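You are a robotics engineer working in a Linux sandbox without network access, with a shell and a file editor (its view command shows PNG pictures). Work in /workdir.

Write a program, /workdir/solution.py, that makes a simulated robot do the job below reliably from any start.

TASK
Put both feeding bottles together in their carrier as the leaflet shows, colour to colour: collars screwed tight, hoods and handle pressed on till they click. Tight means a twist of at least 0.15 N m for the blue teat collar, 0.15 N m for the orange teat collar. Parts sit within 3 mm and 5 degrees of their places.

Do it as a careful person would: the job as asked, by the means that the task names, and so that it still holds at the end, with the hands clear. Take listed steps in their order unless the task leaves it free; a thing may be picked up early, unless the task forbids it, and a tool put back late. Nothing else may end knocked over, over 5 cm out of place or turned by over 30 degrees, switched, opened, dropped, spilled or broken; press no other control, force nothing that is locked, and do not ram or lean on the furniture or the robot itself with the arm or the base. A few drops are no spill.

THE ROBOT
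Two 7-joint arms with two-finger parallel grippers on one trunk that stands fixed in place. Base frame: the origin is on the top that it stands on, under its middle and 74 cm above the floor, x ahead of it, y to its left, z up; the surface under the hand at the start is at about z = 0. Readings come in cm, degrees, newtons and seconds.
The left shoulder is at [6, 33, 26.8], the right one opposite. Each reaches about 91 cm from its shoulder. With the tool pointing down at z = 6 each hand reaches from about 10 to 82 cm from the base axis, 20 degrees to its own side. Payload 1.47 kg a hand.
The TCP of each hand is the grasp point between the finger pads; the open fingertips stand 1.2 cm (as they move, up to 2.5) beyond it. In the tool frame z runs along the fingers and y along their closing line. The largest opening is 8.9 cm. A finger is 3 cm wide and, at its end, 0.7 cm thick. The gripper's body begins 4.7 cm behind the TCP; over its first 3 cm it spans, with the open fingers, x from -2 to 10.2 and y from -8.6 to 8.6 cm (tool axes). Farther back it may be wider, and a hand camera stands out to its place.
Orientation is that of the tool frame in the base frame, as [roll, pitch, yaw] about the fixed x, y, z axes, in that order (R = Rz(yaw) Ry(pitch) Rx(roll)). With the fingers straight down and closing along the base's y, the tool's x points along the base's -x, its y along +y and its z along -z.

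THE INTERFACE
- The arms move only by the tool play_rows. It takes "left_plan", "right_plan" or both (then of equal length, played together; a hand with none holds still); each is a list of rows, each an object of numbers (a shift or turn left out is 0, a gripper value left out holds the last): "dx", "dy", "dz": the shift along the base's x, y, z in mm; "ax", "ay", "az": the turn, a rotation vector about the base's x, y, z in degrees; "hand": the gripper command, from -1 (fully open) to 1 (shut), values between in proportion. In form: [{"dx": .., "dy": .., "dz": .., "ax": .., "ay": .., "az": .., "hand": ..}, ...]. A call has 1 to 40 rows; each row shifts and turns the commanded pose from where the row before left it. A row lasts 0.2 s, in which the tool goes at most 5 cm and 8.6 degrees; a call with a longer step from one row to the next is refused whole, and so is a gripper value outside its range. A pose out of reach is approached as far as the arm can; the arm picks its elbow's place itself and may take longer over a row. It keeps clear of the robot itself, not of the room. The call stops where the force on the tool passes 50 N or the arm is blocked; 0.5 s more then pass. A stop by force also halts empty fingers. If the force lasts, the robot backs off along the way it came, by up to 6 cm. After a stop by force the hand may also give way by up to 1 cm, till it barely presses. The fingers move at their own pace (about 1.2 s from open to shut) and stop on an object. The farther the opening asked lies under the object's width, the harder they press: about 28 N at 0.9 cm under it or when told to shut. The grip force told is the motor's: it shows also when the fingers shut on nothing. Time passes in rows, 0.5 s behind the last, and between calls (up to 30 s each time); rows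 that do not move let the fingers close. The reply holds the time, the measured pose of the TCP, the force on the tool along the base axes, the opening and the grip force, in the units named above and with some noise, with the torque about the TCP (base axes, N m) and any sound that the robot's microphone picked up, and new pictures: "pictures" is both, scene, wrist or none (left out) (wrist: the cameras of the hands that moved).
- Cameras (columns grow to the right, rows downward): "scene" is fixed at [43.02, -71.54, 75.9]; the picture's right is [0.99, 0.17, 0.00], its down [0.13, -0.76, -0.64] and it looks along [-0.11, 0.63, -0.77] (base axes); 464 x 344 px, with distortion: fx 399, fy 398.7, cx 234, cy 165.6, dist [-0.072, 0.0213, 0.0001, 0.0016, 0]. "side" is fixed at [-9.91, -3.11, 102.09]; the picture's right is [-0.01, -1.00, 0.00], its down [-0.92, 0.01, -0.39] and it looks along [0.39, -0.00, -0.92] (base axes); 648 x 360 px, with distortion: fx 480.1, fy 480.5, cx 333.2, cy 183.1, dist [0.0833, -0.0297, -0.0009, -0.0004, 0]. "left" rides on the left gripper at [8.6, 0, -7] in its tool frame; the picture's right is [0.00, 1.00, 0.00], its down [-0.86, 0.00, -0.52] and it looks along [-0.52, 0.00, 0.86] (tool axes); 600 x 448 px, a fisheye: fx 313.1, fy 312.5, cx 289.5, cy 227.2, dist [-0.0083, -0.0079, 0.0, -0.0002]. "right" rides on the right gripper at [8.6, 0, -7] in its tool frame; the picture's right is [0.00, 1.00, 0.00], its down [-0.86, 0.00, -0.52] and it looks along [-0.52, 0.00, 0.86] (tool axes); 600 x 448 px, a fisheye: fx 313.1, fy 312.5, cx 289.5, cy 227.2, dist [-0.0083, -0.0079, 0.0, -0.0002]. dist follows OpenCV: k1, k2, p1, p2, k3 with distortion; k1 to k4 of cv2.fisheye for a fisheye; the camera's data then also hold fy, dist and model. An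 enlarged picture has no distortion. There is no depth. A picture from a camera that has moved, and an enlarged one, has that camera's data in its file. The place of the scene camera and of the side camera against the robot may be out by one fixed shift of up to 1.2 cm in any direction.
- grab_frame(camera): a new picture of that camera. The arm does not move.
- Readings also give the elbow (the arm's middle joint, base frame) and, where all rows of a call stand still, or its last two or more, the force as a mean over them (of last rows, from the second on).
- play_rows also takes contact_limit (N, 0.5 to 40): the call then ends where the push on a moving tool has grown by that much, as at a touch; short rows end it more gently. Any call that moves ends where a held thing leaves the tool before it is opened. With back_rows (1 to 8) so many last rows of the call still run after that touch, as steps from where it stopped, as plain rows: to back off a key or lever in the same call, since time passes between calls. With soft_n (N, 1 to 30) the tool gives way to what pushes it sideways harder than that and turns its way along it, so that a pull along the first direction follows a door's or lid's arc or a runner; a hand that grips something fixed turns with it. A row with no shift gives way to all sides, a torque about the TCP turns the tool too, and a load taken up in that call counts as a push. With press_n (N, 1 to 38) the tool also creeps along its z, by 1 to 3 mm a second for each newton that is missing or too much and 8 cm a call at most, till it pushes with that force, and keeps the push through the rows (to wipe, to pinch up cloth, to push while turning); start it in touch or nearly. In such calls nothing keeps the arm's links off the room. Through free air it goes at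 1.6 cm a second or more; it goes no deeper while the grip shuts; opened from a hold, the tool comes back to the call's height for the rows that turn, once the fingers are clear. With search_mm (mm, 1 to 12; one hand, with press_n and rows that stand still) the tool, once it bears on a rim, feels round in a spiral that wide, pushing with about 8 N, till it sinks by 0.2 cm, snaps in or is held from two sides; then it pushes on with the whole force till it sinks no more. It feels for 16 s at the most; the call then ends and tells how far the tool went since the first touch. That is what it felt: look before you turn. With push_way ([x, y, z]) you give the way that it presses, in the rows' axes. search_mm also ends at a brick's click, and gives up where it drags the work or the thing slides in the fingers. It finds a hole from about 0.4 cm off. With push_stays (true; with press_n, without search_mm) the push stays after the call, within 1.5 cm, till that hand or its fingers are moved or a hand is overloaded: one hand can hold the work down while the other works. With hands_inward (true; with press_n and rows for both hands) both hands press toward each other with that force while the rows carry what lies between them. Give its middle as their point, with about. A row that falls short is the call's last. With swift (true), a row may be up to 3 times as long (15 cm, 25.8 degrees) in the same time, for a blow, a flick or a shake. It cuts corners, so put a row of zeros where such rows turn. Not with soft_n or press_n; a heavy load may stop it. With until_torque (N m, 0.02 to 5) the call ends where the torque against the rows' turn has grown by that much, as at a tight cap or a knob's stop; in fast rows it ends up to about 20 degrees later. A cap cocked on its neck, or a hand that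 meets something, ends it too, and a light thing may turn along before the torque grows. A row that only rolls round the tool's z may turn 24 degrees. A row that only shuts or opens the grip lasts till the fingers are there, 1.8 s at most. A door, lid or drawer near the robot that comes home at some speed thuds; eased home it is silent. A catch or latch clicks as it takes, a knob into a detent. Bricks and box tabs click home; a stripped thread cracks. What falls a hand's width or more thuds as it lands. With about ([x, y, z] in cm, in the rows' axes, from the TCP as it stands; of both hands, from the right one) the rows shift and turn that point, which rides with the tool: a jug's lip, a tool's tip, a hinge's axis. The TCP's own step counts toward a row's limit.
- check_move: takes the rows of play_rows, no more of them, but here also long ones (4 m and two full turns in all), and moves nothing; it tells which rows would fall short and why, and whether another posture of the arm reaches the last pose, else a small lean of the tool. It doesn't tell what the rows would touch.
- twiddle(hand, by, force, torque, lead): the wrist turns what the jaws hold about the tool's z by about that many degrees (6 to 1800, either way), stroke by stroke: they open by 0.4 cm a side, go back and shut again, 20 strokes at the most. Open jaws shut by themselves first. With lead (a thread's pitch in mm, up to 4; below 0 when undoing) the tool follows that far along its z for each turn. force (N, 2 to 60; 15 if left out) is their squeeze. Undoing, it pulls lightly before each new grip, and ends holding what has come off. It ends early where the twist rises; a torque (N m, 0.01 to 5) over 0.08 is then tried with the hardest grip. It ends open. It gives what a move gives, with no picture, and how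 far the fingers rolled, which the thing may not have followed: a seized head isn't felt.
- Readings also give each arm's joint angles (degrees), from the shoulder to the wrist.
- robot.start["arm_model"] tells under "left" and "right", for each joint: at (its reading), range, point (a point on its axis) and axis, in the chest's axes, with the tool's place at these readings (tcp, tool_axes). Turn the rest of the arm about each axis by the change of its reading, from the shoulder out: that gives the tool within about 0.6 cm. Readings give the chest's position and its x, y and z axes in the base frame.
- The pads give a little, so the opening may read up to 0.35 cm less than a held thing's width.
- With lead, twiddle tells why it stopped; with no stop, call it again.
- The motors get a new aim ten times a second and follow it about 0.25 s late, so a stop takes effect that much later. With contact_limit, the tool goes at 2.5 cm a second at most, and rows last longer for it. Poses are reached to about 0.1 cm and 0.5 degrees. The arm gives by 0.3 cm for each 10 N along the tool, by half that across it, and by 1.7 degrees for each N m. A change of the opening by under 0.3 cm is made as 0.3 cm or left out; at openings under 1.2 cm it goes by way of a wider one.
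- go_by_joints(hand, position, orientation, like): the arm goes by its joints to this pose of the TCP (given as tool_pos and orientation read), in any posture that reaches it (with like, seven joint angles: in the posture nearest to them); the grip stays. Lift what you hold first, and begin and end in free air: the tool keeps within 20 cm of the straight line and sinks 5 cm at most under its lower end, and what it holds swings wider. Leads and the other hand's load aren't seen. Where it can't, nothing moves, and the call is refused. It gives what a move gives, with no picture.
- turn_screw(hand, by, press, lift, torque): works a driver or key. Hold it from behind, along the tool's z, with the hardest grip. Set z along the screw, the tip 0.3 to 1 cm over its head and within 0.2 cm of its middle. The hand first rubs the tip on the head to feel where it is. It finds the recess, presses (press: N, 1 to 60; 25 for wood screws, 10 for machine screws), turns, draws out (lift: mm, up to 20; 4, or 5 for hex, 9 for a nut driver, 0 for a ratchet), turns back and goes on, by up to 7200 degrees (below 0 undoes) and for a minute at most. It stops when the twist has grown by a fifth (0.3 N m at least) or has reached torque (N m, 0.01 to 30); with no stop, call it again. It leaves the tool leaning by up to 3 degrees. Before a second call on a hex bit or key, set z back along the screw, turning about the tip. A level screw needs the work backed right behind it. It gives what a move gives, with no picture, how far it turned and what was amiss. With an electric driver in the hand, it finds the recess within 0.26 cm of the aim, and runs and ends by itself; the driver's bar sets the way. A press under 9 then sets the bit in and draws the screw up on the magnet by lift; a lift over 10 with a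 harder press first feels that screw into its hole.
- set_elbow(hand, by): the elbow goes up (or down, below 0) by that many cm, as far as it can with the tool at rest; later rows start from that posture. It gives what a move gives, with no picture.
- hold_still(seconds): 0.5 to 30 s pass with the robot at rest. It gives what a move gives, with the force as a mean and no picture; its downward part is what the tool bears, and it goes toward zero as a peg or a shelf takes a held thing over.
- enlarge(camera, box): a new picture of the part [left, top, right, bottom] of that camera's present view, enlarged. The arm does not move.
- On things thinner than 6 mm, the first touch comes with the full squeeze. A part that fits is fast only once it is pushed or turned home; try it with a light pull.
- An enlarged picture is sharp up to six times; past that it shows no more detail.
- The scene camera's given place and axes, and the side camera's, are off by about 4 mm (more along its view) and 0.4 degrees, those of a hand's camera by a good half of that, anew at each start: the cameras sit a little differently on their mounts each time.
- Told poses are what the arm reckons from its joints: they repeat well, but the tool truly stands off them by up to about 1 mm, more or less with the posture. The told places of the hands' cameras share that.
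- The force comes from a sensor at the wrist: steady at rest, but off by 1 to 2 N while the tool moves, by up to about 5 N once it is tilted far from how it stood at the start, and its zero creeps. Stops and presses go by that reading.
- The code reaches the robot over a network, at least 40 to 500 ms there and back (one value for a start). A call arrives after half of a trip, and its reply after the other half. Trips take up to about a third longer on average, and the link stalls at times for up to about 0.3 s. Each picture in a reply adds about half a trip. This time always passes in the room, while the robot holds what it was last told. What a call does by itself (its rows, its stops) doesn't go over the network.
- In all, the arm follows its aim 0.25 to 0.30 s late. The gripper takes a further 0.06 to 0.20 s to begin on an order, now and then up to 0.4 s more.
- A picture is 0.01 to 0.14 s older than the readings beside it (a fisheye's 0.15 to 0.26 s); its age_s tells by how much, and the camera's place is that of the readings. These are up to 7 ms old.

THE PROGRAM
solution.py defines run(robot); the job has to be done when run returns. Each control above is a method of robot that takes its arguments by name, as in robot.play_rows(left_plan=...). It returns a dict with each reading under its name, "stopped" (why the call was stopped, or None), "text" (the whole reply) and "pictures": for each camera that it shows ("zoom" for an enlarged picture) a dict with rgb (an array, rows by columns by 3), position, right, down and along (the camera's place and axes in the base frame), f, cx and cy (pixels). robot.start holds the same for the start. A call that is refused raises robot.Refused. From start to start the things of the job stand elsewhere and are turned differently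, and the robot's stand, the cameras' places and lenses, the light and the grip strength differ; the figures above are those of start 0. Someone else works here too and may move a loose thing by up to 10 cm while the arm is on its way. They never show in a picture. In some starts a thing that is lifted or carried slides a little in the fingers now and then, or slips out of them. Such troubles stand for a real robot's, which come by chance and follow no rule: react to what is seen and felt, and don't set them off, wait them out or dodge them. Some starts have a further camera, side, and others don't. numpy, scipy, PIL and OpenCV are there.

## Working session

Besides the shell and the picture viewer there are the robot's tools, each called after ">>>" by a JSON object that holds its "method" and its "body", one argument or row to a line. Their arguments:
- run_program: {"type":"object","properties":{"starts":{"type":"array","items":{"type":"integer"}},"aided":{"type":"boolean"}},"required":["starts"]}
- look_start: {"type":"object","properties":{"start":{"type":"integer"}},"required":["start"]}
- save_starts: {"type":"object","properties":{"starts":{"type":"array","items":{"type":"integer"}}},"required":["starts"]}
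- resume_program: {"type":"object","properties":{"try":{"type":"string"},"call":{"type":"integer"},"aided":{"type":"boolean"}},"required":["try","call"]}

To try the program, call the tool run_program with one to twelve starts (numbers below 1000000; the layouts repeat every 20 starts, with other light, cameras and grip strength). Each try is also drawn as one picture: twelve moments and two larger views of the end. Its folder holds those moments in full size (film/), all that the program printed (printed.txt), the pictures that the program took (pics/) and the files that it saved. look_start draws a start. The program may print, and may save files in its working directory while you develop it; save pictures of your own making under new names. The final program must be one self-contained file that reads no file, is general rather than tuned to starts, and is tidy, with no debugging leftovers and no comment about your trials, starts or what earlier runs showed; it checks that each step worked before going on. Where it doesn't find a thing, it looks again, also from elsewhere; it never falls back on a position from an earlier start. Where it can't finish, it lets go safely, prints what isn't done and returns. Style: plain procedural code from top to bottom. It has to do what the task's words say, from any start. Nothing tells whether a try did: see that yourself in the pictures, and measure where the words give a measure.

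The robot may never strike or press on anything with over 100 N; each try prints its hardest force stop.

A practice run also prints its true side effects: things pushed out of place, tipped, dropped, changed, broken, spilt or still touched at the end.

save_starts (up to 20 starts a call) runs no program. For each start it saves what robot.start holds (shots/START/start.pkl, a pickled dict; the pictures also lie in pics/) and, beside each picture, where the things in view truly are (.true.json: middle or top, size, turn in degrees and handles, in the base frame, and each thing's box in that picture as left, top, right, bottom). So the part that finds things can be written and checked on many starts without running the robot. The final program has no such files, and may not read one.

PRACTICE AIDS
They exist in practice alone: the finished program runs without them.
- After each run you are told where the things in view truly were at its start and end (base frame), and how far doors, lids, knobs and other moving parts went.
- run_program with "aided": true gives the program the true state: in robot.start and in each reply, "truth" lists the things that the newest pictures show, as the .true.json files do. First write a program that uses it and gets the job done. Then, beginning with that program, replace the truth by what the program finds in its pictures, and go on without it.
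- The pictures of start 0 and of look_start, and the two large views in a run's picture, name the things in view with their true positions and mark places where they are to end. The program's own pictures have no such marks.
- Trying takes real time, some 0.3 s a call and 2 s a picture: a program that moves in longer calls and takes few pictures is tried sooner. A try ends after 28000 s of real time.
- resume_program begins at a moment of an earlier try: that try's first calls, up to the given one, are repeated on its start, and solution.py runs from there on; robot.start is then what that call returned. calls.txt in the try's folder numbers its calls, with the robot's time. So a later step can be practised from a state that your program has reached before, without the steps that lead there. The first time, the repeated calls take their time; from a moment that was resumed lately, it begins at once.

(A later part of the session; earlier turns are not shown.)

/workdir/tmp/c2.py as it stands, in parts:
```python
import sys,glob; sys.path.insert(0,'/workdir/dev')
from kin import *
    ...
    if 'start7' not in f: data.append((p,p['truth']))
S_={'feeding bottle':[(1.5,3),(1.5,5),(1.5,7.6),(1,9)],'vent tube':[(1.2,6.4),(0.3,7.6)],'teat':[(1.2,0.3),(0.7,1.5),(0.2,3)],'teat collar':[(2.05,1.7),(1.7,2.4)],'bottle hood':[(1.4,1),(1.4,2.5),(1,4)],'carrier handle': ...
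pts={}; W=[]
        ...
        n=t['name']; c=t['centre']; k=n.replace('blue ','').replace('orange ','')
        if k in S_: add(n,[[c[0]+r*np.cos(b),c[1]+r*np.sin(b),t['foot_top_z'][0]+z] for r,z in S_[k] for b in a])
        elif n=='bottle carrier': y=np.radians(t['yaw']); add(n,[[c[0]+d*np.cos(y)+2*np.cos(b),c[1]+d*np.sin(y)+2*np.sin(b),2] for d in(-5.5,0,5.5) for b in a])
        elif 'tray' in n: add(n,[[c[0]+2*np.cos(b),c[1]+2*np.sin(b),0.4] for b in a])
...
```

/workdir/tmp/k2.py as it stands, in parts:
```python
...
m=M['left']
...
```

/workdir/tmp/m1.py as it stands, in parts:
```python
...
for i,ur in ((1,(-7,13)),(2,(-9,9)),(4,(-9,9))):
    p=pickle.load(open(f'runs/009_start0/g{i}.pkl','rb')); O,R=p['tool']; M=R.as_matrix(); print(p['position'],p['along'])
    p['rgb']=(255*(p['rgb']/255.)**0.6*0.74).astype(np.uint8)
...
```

View /workdir/tmp/m.png

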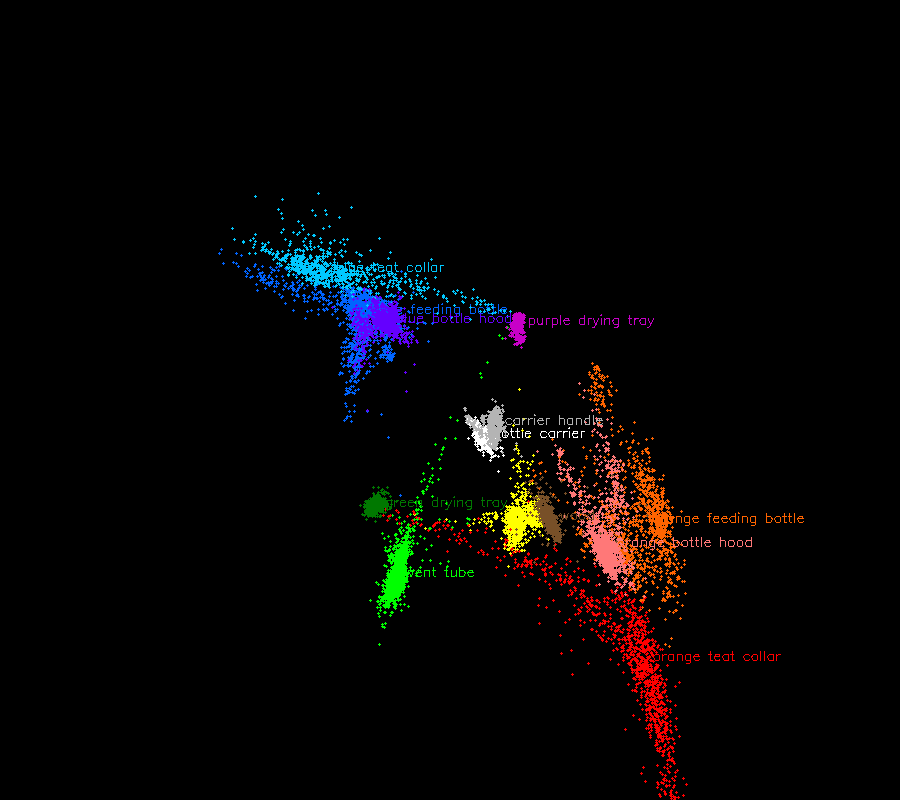

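```bash
mkdir -p /workdir/src; cd /workdir; cat > src/a_head.py <<'E'
"""Assemble two feeding bottles in their carrier, in the order of the leaflet.

Lengths are in cm and angles in degrees. A pose is a pair (position, rotation matrix) in the base
frame; a part's pose has its origin in the middle of its foot and its z along its axis.
"""
import cv2
import numpy as np
from scipy.spatial.transform import Rotation

UP = np.array([0.0, 0.0, 1.0])
EYE = np.eye(3)

# Outlines (radius, height) of the round parts, going up on the outside and down on the inside.
# A third number marks a corner that shows as a line in a picture.
OUTLINES = {
    "bottle": [(0, 0), (2.25, 0), (2.57, 0.4), (2.57, 6.75), (2.6, 6.76), (2.6, 7.85), (2.53, 7.9), (2.3, 8.65),
               (1.8, 9.15), (1.8, 10.6, 1), (1.5, 10.6, 1), (1.5, 9.2), (0, 9.2)],
    "vent": [(0, 0), (0.45, 0), (0.6, 0.3), (0.6, 5.2), (1.05, 5.2), (1.43, 5.7), (1.43, 6.2), (1.8, 6.2, 1),
             (1.8, 6.4, 1), (0.9, 6.4), (0.9, 7.5), (0.7, 7.8, 1), (0, 7.8)],
    "teat": [(0, 1.7), (1.0, 1.7), (1.0, 0, 1), (1.78, 0, 1), (1.78, 0.3, 1), (1.32, 0.3), (1.32, 1.7), (1.15, 2.25),
             (0.68, 2.75), (0.52, 3.2), (0.59, 3.7), (0.45, 4.05), (0, 4.1)],
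    "collar": [(1.41, 1.9), (1.9, 1.9), (1.9, 0, 1), (2.37, 0, 1), (2.37, 1.8, 1), (1.95, 1.8), (1.95, 2.25),
               (1.78, 2.4), (1.41, 2.4, 1), (1.41, 1.9)],
    "hood": [(0, 0), (2.25, 0), (2.25, 2.9), (2.05, 4.1), (1.4, 4.62), (0, 4.7)],
    "handle": [(0, 0), (0.45, 0), (0.6, 0.3), (0.6, 1.6), (0.8, 1.6), (0.8, 15.5), (1.7, 16.3), (1.7, 17.9),
               (1.3, 18.2), (0, 18.2)],
    "socket": [(3.1, 0.5), (3.1, 3.4, 1), (2.9, 3.4), (2.68, 3.1, 1), (2.68, 0.5)],
    "boss": [(1.18, 0.5), (1.18, 2.9, 1), (0.8, 2.9), (0.6, 2.6, 1), (0.6, 0.5)],
    "sleeve": [(0, 0), (1.05, 0), (1.05, 5.5), (0, 5.5)],
    "stand": [(0, 0), (1.2, 0), (1.2, 1.8), (0, 1.8)],
}
SOCKET_OFFSET = 5.55
PLATE_RADIUS = 3.8
PLATE_TOP = 0.5
TRAY_TOP = 0.4
E
cat > src/b_see.py <<'E'


# ---------------------------------------------------------------- geometry

def unit(v):
    return v / (np.linalg.norm(v, axis=-1, keepdims=True) + 1e-12)


def turn(axis, degrees):
    return Rotation.from_rotvec(unit(np.asarray(axis, float)) * degrees, degrees=True).as_matrix()


def frame_along(axis):
    """The least rotation that takes the vertical to this axis."""
    swing = np.cross(UP, axis)
    return turn(swing if swing.any() else EYE[0], np.degrees(np.arctan2(np.linalg.norm(swing), axis[2])))


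def lean_of(pose):
    return float(np.degrees(np.arccos(np.clip(pose[1][2, 2], -1, 1))))


def upright(x, y, z):
    return np.array([x, y, z], float), EYE


def compose(a, b):
    return a[0] + a[1] @ b[0], a[1] @ b[1]


def inverse(a):
    return -a[1].T @ a[0], a[1].T


def on_axis(pose, height):
    return pose[0] + pose[1][:, 2] * height


def make_shape(outline):
    corners = np.array([c[:2] for c in outline], float)
    radius, height = corners.max(axis=0)
    solid = np.zeros((int(height * 50) + 3, int(radius * 50) + 8), np.uint8)
    cv2.fillPoly(solid, [np.round(corners * 50 + (0, 1)).astype(np.int32)], 1)
    return {"corners": corners, "sharp": [len(c) > 2 for c in outline], "radius": radius, "height": height,
            "solid": cv2.erode(solid, np.ones((3, 3), np.uint8)) > 0}


SHAPES = {name: make_shape(outline) for name, outline in OUTLINES.items()}


def bodies_of(kind, pose):
    """The round bodies that a thing is made of, as (kind, pose)."""
    if kind != "carrier":
        return [(kind, pose)]
    return [("boss", pose)] + [("socket", compose(pose, upright(s * SOCKET_OFFSET, 0, 0))) for s in (-1, 1)]


def finger_reach(width):
    """How far the fingertips stand beyond the TCP at this opening."""
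    return float(np.sqrt(5.5 ** 2 - ((width - 1.8) / 2) ** 2) - 3.0)


# ---------------------------------------------------------------- pictures

def project(view, points):
    local = (points - view["eye"]) @ view["axes"]
    across = np.hypot(local[..., 0], local[..., 1]) + 1e-9
    angle = np.arctan2(across, local[..., 2])
    k, a2 = view["dist"], angle ** 2
    scale = angle * (1 + a2 * (k[0] + a2 * (k[1] + a2 * (k[2] + a2 * k[3])))) / across
    return local[..., :2] * scale[..., None] * view["focal"] + view["centre"]


def sample(image, pixels):
    """Bilinear values of an image at these pixels; zero outside of it."""
    flat = pixels.reshape(-1, 2).astype(np.float32)
    grid = np.pad(flat, ((0, -len(flat) % 512), (0, 0))).reshape(-1, 512, 2)
    values = cv2.remap(image, grid, None, cv2.INTER_LINEAR) if len(flat) else np.zeros((0,) + image.shape[2:])
    return values.reshape((-1,) + image.shape[2:])[:len(flat)].reshape(pixels.shape[:-1] + image.shape[2:])


def table_colour(rgb):
    """The median colour of the wooden top, against which all other colours are judged."""
    pixels = cv2.GaussianBlur(rgb.astype(np.float32), (0, 0), 1.0).reshape(-1, 3) + 4
    red, blue = np.log(pixels[:, 0] / pixels[:, 1]), np.log(pixels[:, 2] / pixels[:, 1])
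    wood = (red > 0.18) & (red < 0.65) & (blue < -0.2) & (blue > -0.8) & (red - blue > 0.55) & (pixels[:, 0] > 35)
    return np.median(pixels[wood] if wood.any() else pixels, axis=0)


def colour_masks(relative):
    soft = cv2.GaussianBlur(relative, (0, 0), 0.9)
    u, v = np.log(soft[..., 0] / soft[..., 1]), np.log(soft[..., 2] / soft[..., 1])
    masks = {
        "white": np.hypot(u + 0.23, v - 0.31) < 0.13,
        "green": (u < -0.38) & (v < -0.07),
        "tan": (u > -0.24) & (u < -0.045) & (np.abs(v) < 0.14),
        "orange": u > 0.1,
        "blue": (v > 0.4) & (u < -0.3) & (v - u > 0.85),
        "tray": (np.hypot(u + 0.63, v - 0.05) < 0.11) | (np.hypot(u + 0.12, v - 0.7) < 0.12),
        "wood": (np.abs(u) < 0.08) & (np.abs(v) < 0.16),
    }
    return {name: (mask & (soft.max(axis=2) > 0.3)).astype(np.float32) for name, mask in masks.items()}


def make_view(picture, reference, mount, tool, width):
    """A hand camera's picture with its corrected place, colour masks and edge maps."""
    axes = np.array([picture["right"], picture["down"], picture["along"]], float).T
    relative = ((picture["rgb"].astype(np.float32) + 4) / reference).astype(np.float32)
    mix = np.array([[0.35, 0.4, 0.25], [1.2, -1.2, 0], [0, -0.7, 0.7]], np.float32)
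    tones = cv2.GaussianBlur(relative @ mix.T, (0, 0), 0.6)
    gx, gy = (cv2.Sobel(tones, -1, *d, scale=0.125) for d in ((1, 0), (0, 1)))
    xx, yy, xy = (cv2.GaussianBlur((a * b).sum(axis=2), (0, 0), 1.0) for a, b in ((gx, gx), (gy, gy), (gx, gy)))
    return {"eye": picture["position"] + axes @ mount[0], "axes": axes @ mount[1], "dist": picture["dist"],
            "focal": np.array([picture["f"], picture["fy"]]), "centre": np.array([picture["cx"], picture["cy"]]),
            "tones": tones, "grain": np.dstack([xx - yy, 2 * xy]) / (xx + yy + np.float32(0.004))[..., None],
            "masks": colour_masks(relative), "tool": tool, "width": width}


def lathe_edges(kind, pose, eye):
    """Points and tangents of the outline and the sharp corners that a round body turns to the eye."""
    shape = SHAPES[kind]
    corners = shape["corners"]
    local = pose[1].T @ (eye - pose[0])
    distance, bearing = np.hypot(local[0], local[1]) + 1e-6, np.arctan2(local[1], local[0])
    spacing = max(0.12, np.linalg.norm(local - UP * shape["height"] / 2) / 110)
    runs = np.diff(corners, axis=0)
    normals = unit(np.c_[runs[:, 1], -runs[:, 0]])
    offsets = normals[:, 1] * (local[2] - corners[:-1, 1]) - normals[:, 0] * corners[:-1, 0]
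    radii, heights, angles, slopes = [], [], [], []
    for i, run in enumerate(runs):
        if normals[i, 0] * distance > abs(offsets[i]):
            count = int(np.linalg.norm(run) / spacing)
            along = corners[i] + run * (np.arange(count)[:, None] + 0.5) / max(count, 1)
            for side in (-1, 1):
                radii.append(along[:, 0])
                heights.append(along[:, 1])
                angles.append(np.full(count, side * np.arccos(-offsets[i] / (normals[i, 0] * distance))))
                slopes.append(np.tile([run[0], 0, run[1]], (count, 1)))
        if i and runs[i - 1, 0] * run[1] > runs[i - 1, 1] * run[0]:
            around = np.arange(0, 2 * np.pi, spacing / corners[i, 0])
            before, after = (normals[j, 0] * distance * np.cos(around) + offsets[j] > 0 for j in (i - 1, i))
            around = around[(before | after) if shape["sharp"][i] else (before != after)]
            radii.append(np.full(len(around), corners[i, 0]))
            heights.append(np.full(len(around), corners[i, 1]))
            angles.append(around)
            slopes.append(np.tile([0, 1, 0], (len(around), 1)))
    radii, heights, angles, slopes = (np.concatenate(a) for a in (radii, heights, angles, slopes))
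    c, s = np.cos(angles + bearing), np.sin(angles + bearing)
    tangents = np.c_[slopes[:, 0] * c - slopes[:, 1] * s, slopes[:, 0] * s + slopes[:, 1] * c, slopes[:, 2]]
    return pose[0] + np.c_[radii * c, radii * s, heights] @ pose[1].T, unit(tangents) @ pose[1].T


def plate_edges(pose, eye):
    """Points and tangents of the outline of the carrier's foot plate."""
    around = np.linspace(0, 2 * np.pi, 80, endpoint=False) + 0.04
    along = np.linspace(-SOCKET_OFFSET, SOCKET_OFFSET, 36)
    outward = np.r_[np.c_[np.cos(around), np.sin(around)], [(0, 1)] * 36, [(0, -1)] * 36]
    spine = np.r_[np.sign(np.cos(around)) * SOCKET_OFFSET, along, along]
    flat = outward * PLATE_RADIUS + np.c_[spine, 0 * spine]
    facing = np.sum(outward * ((pose[1].T @ (eye - pose[0]))[:2] - flat), axis=1) > 0
    points = np.c_[flat, np.where(facing, 0, PLATE_TOP)]
    return pose[0] + points @ pose[1].T, np.c_[-outward[:, 1], outward[:, 0], 0 * spine] @ pose[1].T


def in_sight(view, points, bodies):
    """Which points lie in the picture and behind neither these bodies nor the camera's own gripper."""
    pixels = project(view, points)
    seen = np.all((pixels > 5) & (pixels < np.array(view["tones"].shape[1::-1]) - 6), axis=1)
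    seen &= np.linalg.norm((pixels - view["centre"]) / view["focal"], axis=1) < 1.0
    rays = unit(view["eye"] - points)
    for kind, pose in bodies:
        shape = SHAPES[kind]
        size = np.hypot(shape["radius"], shape["height"] / 2)
        start, way = (points - pose[0]) @ pose[1], rays @ pose[1]
        nearest = np.sum((UP * shape["height"] / 2 - start) * way, axis=1)
        near = np.linalg.norm(start + way * nearest[:, None] - UP * shape["height"] / 2, axis=1) < size
        steps = nearest[near, None] + np.arange(-size, size, 0.13)
        path = start[near, None] + way[near, None] * steps[..., None]
        row = np.clip(np.round(path[..., 2] * 50 + 1).astype(int), 0, shape["solid"].shape[0] - 1)
        column = np.clip(np.round(np.hypot(path[..., 0], path[..., 1]) * 50).astype(int), 0, shape["solid"].shape[1] - 1)
        seen[near] &= ~np.any(shape["solid"][row, column] & (steps > 0.1), axis=1)
    tool = view["tool"]
    eye, local = tool[1].T @ (view["eye"] - tool[0]), (points - tool[0]) @ tool[1]
    half, reach = view["width"] / 2, finger_reach(view["width"])
    for x in (1.6, 0.8, 0.0, -0.8, -1.6):
        share = (eye[0] - x) / np.maximum(eye[0] - local[:, 0], 1e-6)
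        y, z = np.abs(eye[1] + share * (local[:, 1] - eye[1])), eye[2] + share * (local[:, 2] - eye[2])
        finger = (y > half - 0.03) & (y < half + 1.4) & (z < reach + 0.1)
        links = (z < reach - 3.8) & (y > half - 1.5)
        seen &= ~((share < 1) & (finger | links | (z < -3.6)))
    return seen


def model_edges(view, kind, pose, others):
    """The visible edge points of a thing, with their tangents, and the share of them that is not hidden."""
    bodies = bodies_of(kind, pose)
    edges = [lathe_edges(k, p, view["eye"]) for k, p in bodies]
    if kind == "carrier":
        edges.append(plate_edges(pose, view["eye"]))
    points, tangents = (np.concatenate(a) for a in zip(*edges))
    seen = in_sight(view, points, bodies + list(others))
    return points[seen], tangents[seen]


def pixel_normals(view, points, tangents):
    pixels = project(view, points)
    along = unit(project(view, points + 0.01 * tangents) - pixels)
    return pixels, np.c_[-along[:, 1], along[:, 0]]


def measure_edges(view, points, tangents, reach):
    """For each model point: the pixels to the picture's edge along its normal, whether there is one,
    and how that distance changes as the point moves."""
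    pixels, normals = pixel_normals(view, points, tangents)
    steps = np.arange(-reach - 1, reach + 1.01, 0.5)
    line = pixels[:, None] + normals[:, None] * steps[:, None]
    along = np.c_[normals[:, 1], -normals[:, 0]][:, None]
    tones = sum(sample(view["tones"], line + along * s) for s in (-1.2, 0, 1.2)) / 3
    slope = np.linalg.norm(tones[:, 2:] - tones[:, :-2], axis=2)
    before, middle, after = slope[:, :-2], slope[:, 1:-1], slope[:, 2:]
    peaks = (middle >= before) & (middle > after) & (middle > 0.035)
    worth = peaks * middle / (middle + 0.15) * np.exp(-(steps[2:-2] / reach) ** 2)
    best = np.arange(len(points)), worth.argmax(axis=1)
    bend = np.minimum(before[best] - 2 * middle[best] + after[best], -1e-6)
    gaps = steps[2:-2][best[1]] + 0.25 * np.clip((before[best] - after[best]) / bend, -1, 1)
    gains = np.stack([np.sum((project(view, points + 0.01 * d) - pixels) * normals, axis=1) * 100 for d in EYE], axis=1)
    return gaps, worth[best] > 0, gains


def motion_rows(points, gains, pivot, basis):
    """How the edge distances change with a shift along, and a turn (radians) about, the basis's axes."""
    return np.c_[gains @ basis, np.cross(points - pivot, gains) @ basis]


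def moved(pose, step, pivot, basis):
    spin = Rotation.from_rotvec(basis @ step[3:]).as_matrix()
    return pivot + spin @ (pose[0] - pivot) + basis @ step[:3], spin @ pose[1]


def robust_step(rows, gaps, found, spread, so_far, scale):
    """A least squares step that discounts stray edges and is held toward where the fit began."""
    step = np.zeros(len(spread))
    for _ in range(5):
        weighted = rows.T * (found / (1 + ((gaps - rows @ step) / scale) ** 2))
        step = np.linalg.solve(weighted @ rows + np.diag(spread ** -2.0), weighted @ gaps - so_far / spread ** 2)
    return step


def fit_pose(view, kind, pose, spread, others=(), basis=EYE, pivot=None, reaches=(4, 3, 2, 2)):
    """Draw a pose onto the picture's edges. spread tells how free its three shifts and turns are.
    Returns the pose and the share of its edge points that lie on an edge."""
    spread = np.maximum(np.r_[spread[:3], np.radians(spread[3:])], 1e-5)
    pivot = pose[0] if pivot is None else pivot
    total, support = np.zeros(6), 0.0
    for reach in reaches:
        points, tangents = model_edges(view, kind, pose, others)
        if len(points) < 15:
            return pose, 0.0
        gaps, found, gains = measure_edges(view, points, tangents, reach)
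        rows = motion_rows(points, gains, pivot, basis)
        step = robust_step(rows, gaps, found, spread, total, reach / 3)
        support = float(np.mean(found & (np.abs(gaps - rows @ step) < 1.0)))
        pose, pivot, total = moved(pose, step, pivot, basis), pivot + basis @ step[:3], total + step
    return pose, support


def slide_onto_edges(view, kind, pose, shifts, others=()):
    """The pose under that one of the shifts which lays its outline best along the picture's edges."""
    points, tangents = model_edges(view, kind, pose, others)
    if len(points) < 15:
        return pose, 0.0
    pick = slice(None, None, len(points) // 120 + 1)
    normals = pixel_normals(view, points[pick], tangents[pick])[1]
    doubled = np.c_[normals[:, 0] ** 2 - normals[:, 1] ** 2, 2 * normals[:, 0] * normals[:, 1]]
    scores = np.sum(sample(view["grain"], project(view, points[pick] + shifts[:, None])) * doubled, axis=2).mean(axis=1)
    return (pose[0] + shifts[scores.argmax()], pose[1]), float(scores.max())


def shift_grid(reach, spacing, first=EYE[0], second=EYE[1]):
    steps = np.arange(-reach, reach + 1e-6, spacing)
    return (steps[:, None, None] * first + steps[None, :, None] * second).reshape(-1, 3)
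E
cat > dev/vis.py <<'E'
import sys,glob,pickle,time; sys.path.insert(0,'/workdir/dev')
import numpy as np,cv2
np.set_printoptions(precision=2,suppress=True,linewidth=200)
def load_src(G,files=None):
    for f in sorted(glob.glob('/workdir/src/*.py')): exec(compile(open(f).read(),f,'exec'),G)
load_src(globals())
NOMOUNT=(np.zeros(3),np.eye(3))
def view_of(f,mount=NOMOUNT,ref=None):
    p=pickle.load(open(f,'rb')) if isinstance(f,str) else f
    t=p['tool']; t=(t[0],t[1].as_matrix() if hasattr(t[1],'as_matrix') else t[1])
    v=make_view(p,table_colour(p['rgb']) if ref is None else ref,mount,t,p['w']); v['p']=p; return v
def draw(view,items,size=400,pad=12,label=''):
    P=[];C=[]
    for kind,pose,others in items:
        pts,tan=model_edges(view,kind,pose,others)
        if not len(pts): continue
        g,f,_=measure_edges(view,pts,tan,2); P.append(project(view,pts)); C.append(f&(abs(g)<1))
    if not P: return np.zeros((size,size,3),np.uint8)
    P=np.concatenate(P);C=np.concatenate(C); c=(P.min(0)+P.max(0))/2; s=size/((P.max(0)-P.min(0)).max()+2*pad)
    M=np.array([[s,0,size/2-s*c[0]],[0,s,size/2-s*c[1]]]); im=cv2.warpAffine(cv2.convertScaleAbs(view['p']['rgb'][:,:,::-1],alpha=1.3),M,(size,size),flags=cv2.INTER_CUBIC)
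    for q,ok in zip(P*s+M[:,2],C): cv2.circle(im,tuple((q*8).round().astype(int)),8,(0,255,0) if ok else (0,0,255),-1,cv2.LINE_AA,3)
    cv2.putText(im,label,(3,13),0,0.45,(0,255,255),1); return im
def sheet(ims,cols,f='/workdir/tmp/m.png'):
    ims=list(ims)
    while len(ims)%cols: ims.append(ims[0]*0)
    cv2.imwrite(f,np.vstack([np.hstack(ims[i:i+cols]) for i in range(0,len(ims),cols)]))
KIND={'feeding bottle':'bottle','vent tube':'vent','teat':'teat','teat collar':'collar','bottle hood':'hood','carrier handle':'handle','bottle carrier':'carrier'}
def true_pose(t):
    k=KIND.get(t['name'].replace('blue ','').replace('orange ',''))
    return k,(np.array([*t['centre'][:2],t['foot_top_z'][0]],float),turn(UP,t['yaw']) if k=='carrier' else EYE)
E
cat > tmp/v1.py <<'E'
import sys; sys.path.insert(0,'/workdir/dev')
from vis import *
ims=[]
for f in sorted(glob.glob('runs/008_start17/cal*left*'))+sorted(glob.glob('runs/008_start17/part*')):
    v=view_of(f); T=v['p']['truth']; t=T[0] if 'cal' in f else T[int(f.split('part')[1].split('_')[0])]
    k,pose=true_pose(t); t0=time.time()
    oth=[({'vent':'sleeve','handle':'stand'}[k],upright(*pose[0][:2],0.4))] if k in('vent','handle') else []
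    p,sc=slide_onto_edges(v,k,pose,shift_grid(1,0.1),oth)
    p,sup=fit_pose(v,k,p,[1,1,0,0,0,5*(k=='carrier')],oth)
    print(f[-14:],k,p[0]-pose[0],round(sc,2),round(sup,2),round(time.time()-t0,2)); ims.append(draw(v,[(k,p,oth)],380,label=k))
sheet(ims,5)
E
python3 tmp/v1.py
```

```text
/cal0_left.pkl carrier [-0.24 -0.18 -0.  ] 0.87 0.94 0.03
/cal1_left.pkl carrier [ 0.07 -0.41 -0.  ] 0.71 0.49 0.04
/cal2_left.pkl carrier [ 0.21 -0.11 -0.  ] 0.86 0.95 0.03
rt10_right.pkl hood [-0.16  0.23 -0.  ] 0.73 0.85 0.01
rt11_right.pkl handle [-0.18  0.27  0.  ] 0.69 0.97 0.03
part1_left.pkl bottle [-0.15 -0.35 -0.  ] 0.63 0.89 0.02
part2_left.pkl vent [-0.24 -0.32 -0.  ] 0.68 0.85 0.02
part3_left.pkl teat [-0.15 -0.38 -0.  ] 0.67 0.67 0.02
art4_right.pkl bottle [-0.19  0.25  0.  ] 0.59 0.84 0.02
art5_right.pkl vent [-0.21  0.21  0.  ] 0.7 0.88 0.02
art6_right.pkl teat [-0.23  0.31  0.  ] 0.55 0.7 0.01
art7_right.pkl collar [-0.2   0.25  0.  ] 0.62 0.85 0.01
part8_left.pkl hood [-0.23 -0.38 -0.  ] 0.73 0.62 0.01
part9_left.pkl collar [-0.16 -0.44 -0.  ] 0.86 0.75 0.01
```

View /workdir/tmp/m.png

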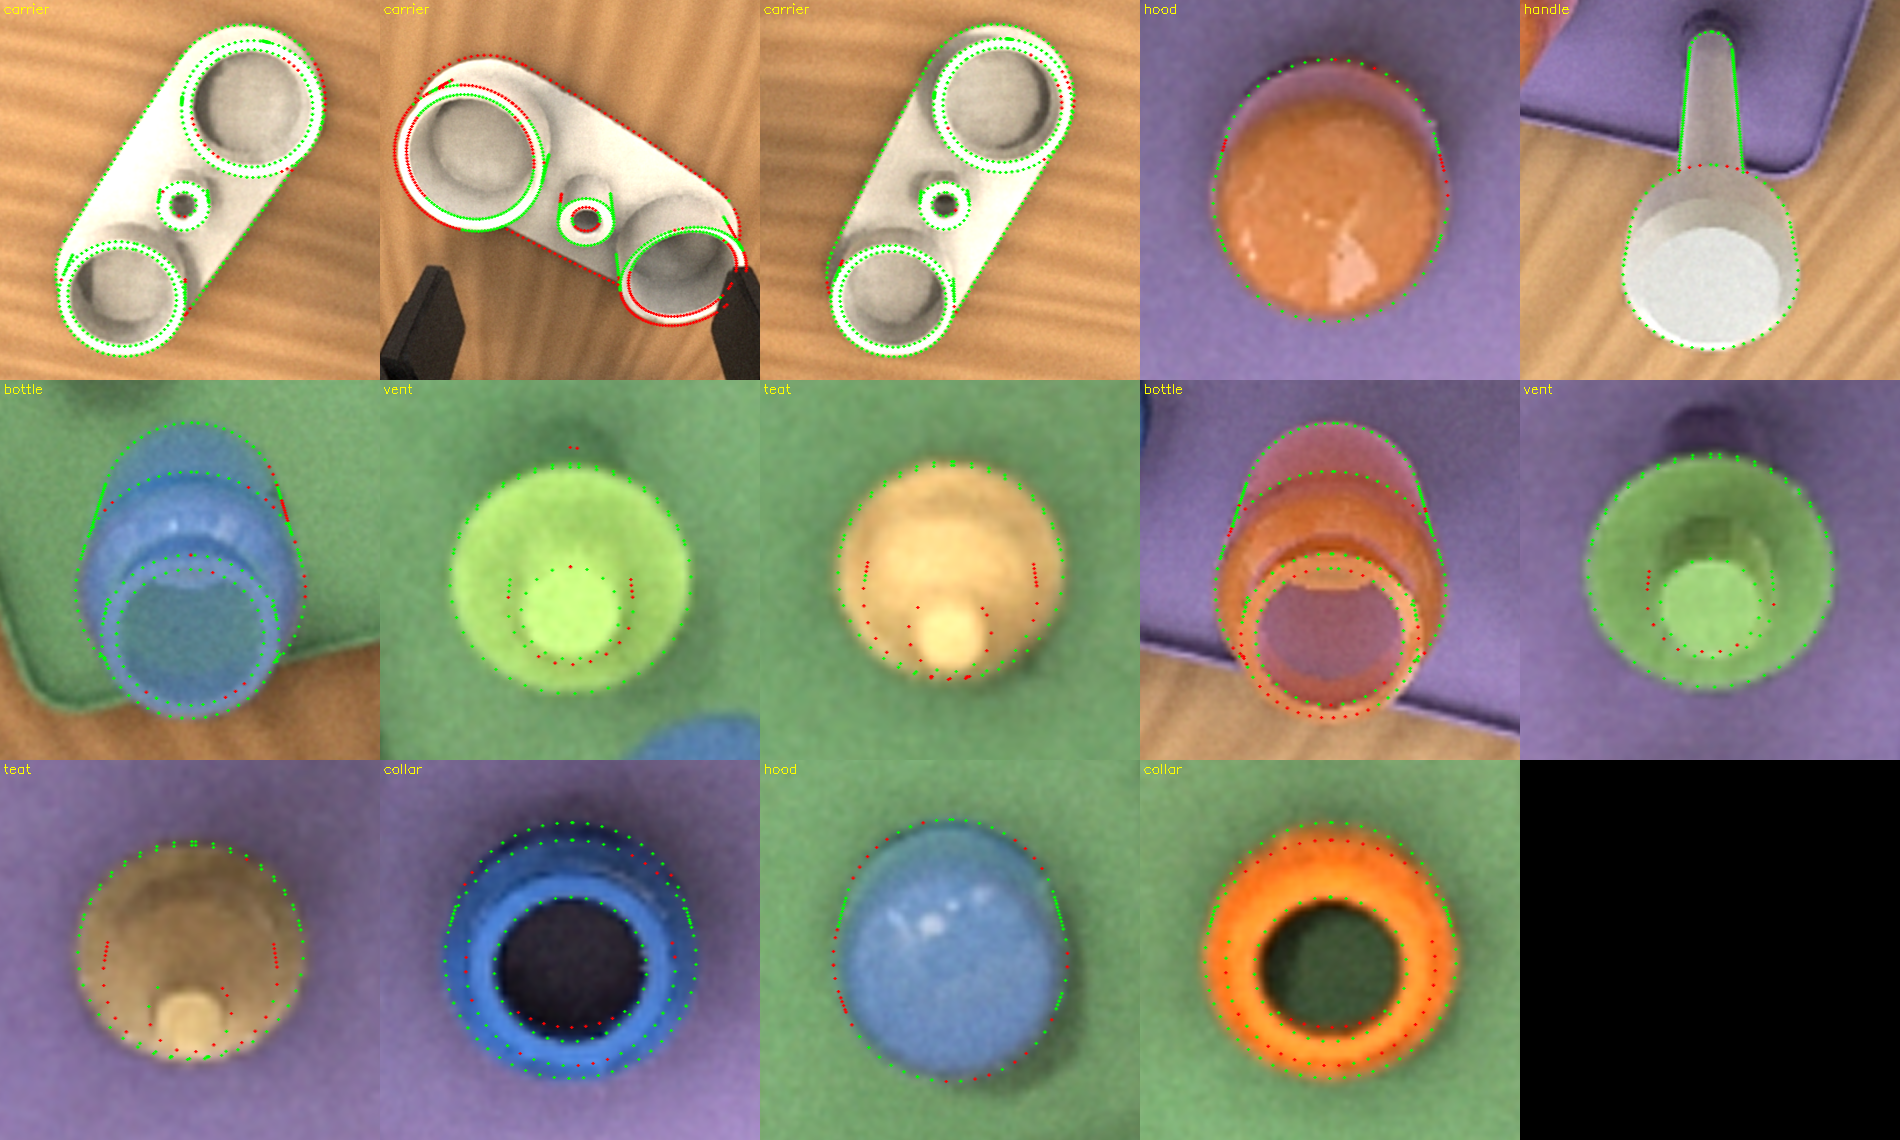

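```bash
cd /workdir && ls -la . src dev runs tmp 2>/dev/null | head -120 && cat src/a_head.py
```

```text
.:
total 44
drwxr-xr-x  9 agent agent 4096 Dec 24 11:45 .
drwxr-xr-x 22 root  root  4096 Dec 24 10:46 ..
drwxr-xr-x  2 agent agent 4096 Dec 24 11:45 dev
drwxr-xr-x  2 agent agent 4096 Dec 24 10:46 pics
drwxr-xr-x 14 agent agent 4096 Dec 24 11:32 runs
drwxr-xr-x 42 agent agent 4096 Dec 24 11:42 shots
-rw-r--r--  1 agent agent 6228 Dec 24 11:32 solution.py
drwxr-xr-x  2 agent agent 4096 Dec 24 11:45 src
drwxr-xr-x  3 agent agent 4096 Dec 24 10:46 start0
drwxr-xr-x  2 agent agent 4096 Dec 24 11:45 tmp

dev:
total 56
drwxr-xr-x 2 agent agent 4096 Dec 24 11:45 .
drwxr-xr-x 9 agent agent 4096 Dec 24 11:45 ..
-rw-r--r-- 1 agent agent 4211 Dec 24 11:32 base.py
-rw-r--r-- 1 agent agent 1383 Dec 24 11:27 kin.py
-rw-r--r-- 1 agent agent 1426 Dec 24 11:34 meas.py
-rw-r--r-- 1 agent agent  667 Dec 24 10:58 mont.py
-rw-r--r-- 1 agent agent  430 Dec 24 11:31 pm.py
-rw-r--r-- 1 agent agent  658 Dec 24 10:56 t1.py
-rw-r--r-- 1 agent agent 1555 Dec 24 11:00 t2.py
-rw-r--r-- 1 agent agent  370 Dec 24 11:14 t3.py
-rw-r--r-- 1 agent agent 1377 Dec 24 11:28 t4.py
-rw-r--r-- 1 agent agent 2017 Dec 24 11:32 t5.py
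-rw-r--r-- 1 agent agent 1974 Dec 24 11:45 vis.py

runs:
total 56
drwxr-xr-x 14 agent agent 4096 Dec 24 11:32 .
drwxr-xr-x  9 agent agent 4096 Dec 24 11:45 ..
drwxr-xr-x  3 agent agent 4096 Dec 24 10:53 002_start1
drwxr-xr-x  4 agent agent 4096 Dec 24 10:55 003_start0
drwxr-xr-x  4 agent agent 4096 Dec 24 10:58 004_start0
drwxr-xr-x  4 agent agent 4096 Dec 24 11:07 005_start0
drwxr-xr-x  4 agent agent 4096 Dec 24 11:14 006_start0
drwxr-xr-x  4 agent agent 4096 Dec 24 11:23 007_start0
drwxr-xr-x  4 agent agent 4096 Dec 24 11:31 008_start12
drwxr-xr-x  4 agent agent 4096 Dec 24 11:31 008_start17
drwxr-xr-x  4 agent agent 4096 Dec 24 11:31 008_start3
drwxr-xr-x  4 agent agent 4096 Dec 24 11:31 008_start7
drwxr-xr-x  4 agent agent 4096 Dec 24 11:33 009_start0
drwxr-xr-x  4 agent agent 4096 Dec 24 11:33 009_start7

src:
total 28
drwxr-xr-x 2 agent agent  4096 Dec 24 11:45 .
drwxr-xr-x 9 agent agent  4096 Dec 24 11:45 ..
-rw-r--r-- 1 agent agent  1901 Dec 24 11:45 a_head.py
-rw-r--r-- 1 agent agent 14163 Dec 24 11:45 b_see.py

tmp:
total 10248
drwxr-xr-x 2 agent agent    4096 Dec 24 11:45 .
drwxr-xr-x 9 agent agent    4096 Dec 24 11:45 ..
-rw-r--r-- 1 agent agent     622 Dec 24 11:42 c1.py
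-rw-r--r-- 1 agent agent    2260 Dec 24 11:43 c2.py
-rw-r--r-- 1 agent agent     955 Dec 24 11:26 k1.py
-rw-r--r-- 1 agent agent     995 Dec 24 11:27 k2.py
-rw-r--r-- 1 agent agent 2349873 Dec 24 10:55 leaf.png
-rw-r--r-- 1 agent agent 2181687 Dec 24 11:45 m.png
-rw-r--r-- 1 agent agent     407 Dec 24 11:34 m1.py
-rw-r--r-- 1 agent agent 2114328 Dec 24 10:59 m2.png
-rw-r--r-- 1 agent agent 3803185 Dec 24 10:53 m_side.png
-rw-r--r-- 1 agent agent    1100 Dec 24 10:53 tab.py
-rw-r--r-- 1 agent agent     684 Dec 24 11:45 v1.py
"""Assemble two feeding bottles in their carrier, in the order of the leaflet.

Lengths are in cm and angles in degrees. A pose is a pair (position, rotation matrix) in the base
frame; a part's pose has its origin in the middle of its foot and its z along its axis.
"""
import cv2
import numpy as np
from scipy.spatial.transform import Rotation

UP = np.array([0.0, 0.0, 1.0])
EYE = np.eye(3)

# Outlines (radius, height) of the round parts, going up on the outside and down on the inside.
# A third number marks a corner that shows as a line in a picture.
OUTLINES = {
    "bottle": [(0, 0), (2.25, 0), (2.57, 0.4), (2.57, 6.75), (2.6, 6.76), (2.6, 7.85), (2.53, 7.9), (2.3, 8.65),
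               (1.8, 9.15), (1.8, 10.6, 1), (1.5, 10.6, 1), (1.5, 9.2), (0, 9.2)],
    "vent": [(0, 0), (0.45, 0), (0.6, 0.3), (0.6, 5.2), (1.05, 5.2), (1.43, 5.7), (1.43, 6.2), (1.8, 6.2, 1),
             (1.8, 6.4, 1), (0.9, 6.4), (0.9, 7.5), (0.7, 7.8, 1), (0, 7.8)],
    "teat": [(0, 1.7), (1.0, 1.7), (1.0, 0, 1), (1.78, 0, 1), (1.78, 0.3, 1), (1.32, 0.3), (1.32, 1.7), (1.15, 2.25),
             (0.68, 2.75), (0.52, 3.2), (0.59, 3.7), (0.45, 4.05), (0, 4.1)],
    "collar": [(1.41, 1.9), (1.9, 1.9), (1.9, 0, 1), (2.37, 0, 1), (2.37, 1.8, 1), (1.95, 1.8), (1.95, 2.25),
               (1.78, 2.4), (1.41, 2.4, 1), (1.41, 1.9)],
    "hood": [(0, 0), (2.25, 0), (2.25, 2.9), (2.05, 4.1), (1.4, 4.62), (0, 4.7)],
    "handle": [(0, 0), (0.45, 0), (0.6, 0.3), (0.6, 1.6), (0.8, 1.6), (0.8, 15.5), (1.7, 16.3), (1.7, 17.9),
               (1.3, 18.2), (0, 18.2)],
    "socket": [(3.1, 0.5), (3.1, 3.4, 1), (2.9, 3.4), (2.68, 3.1, 1), (2.68, 0.5)],
    "boss": [(1.18, 0.5), (1.18, 2.9, 1), (0.8, 2.9), (0.6, 2.6, 1), (0.6, 0.5)],
    "sleeve": [(0, 0), (1.05, 0), (1.05, 5.5), (0, 5.5)],
    "stand": [(0, 0), (1.2, 0), (1.2, 1.8), (0, 1.8)],
}
SOCKET_OFFSET = 5.55
PLATE_RADIUS = 3.8
PLATE_TOP = 0.5
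TRAY_TOP = 0.4
```

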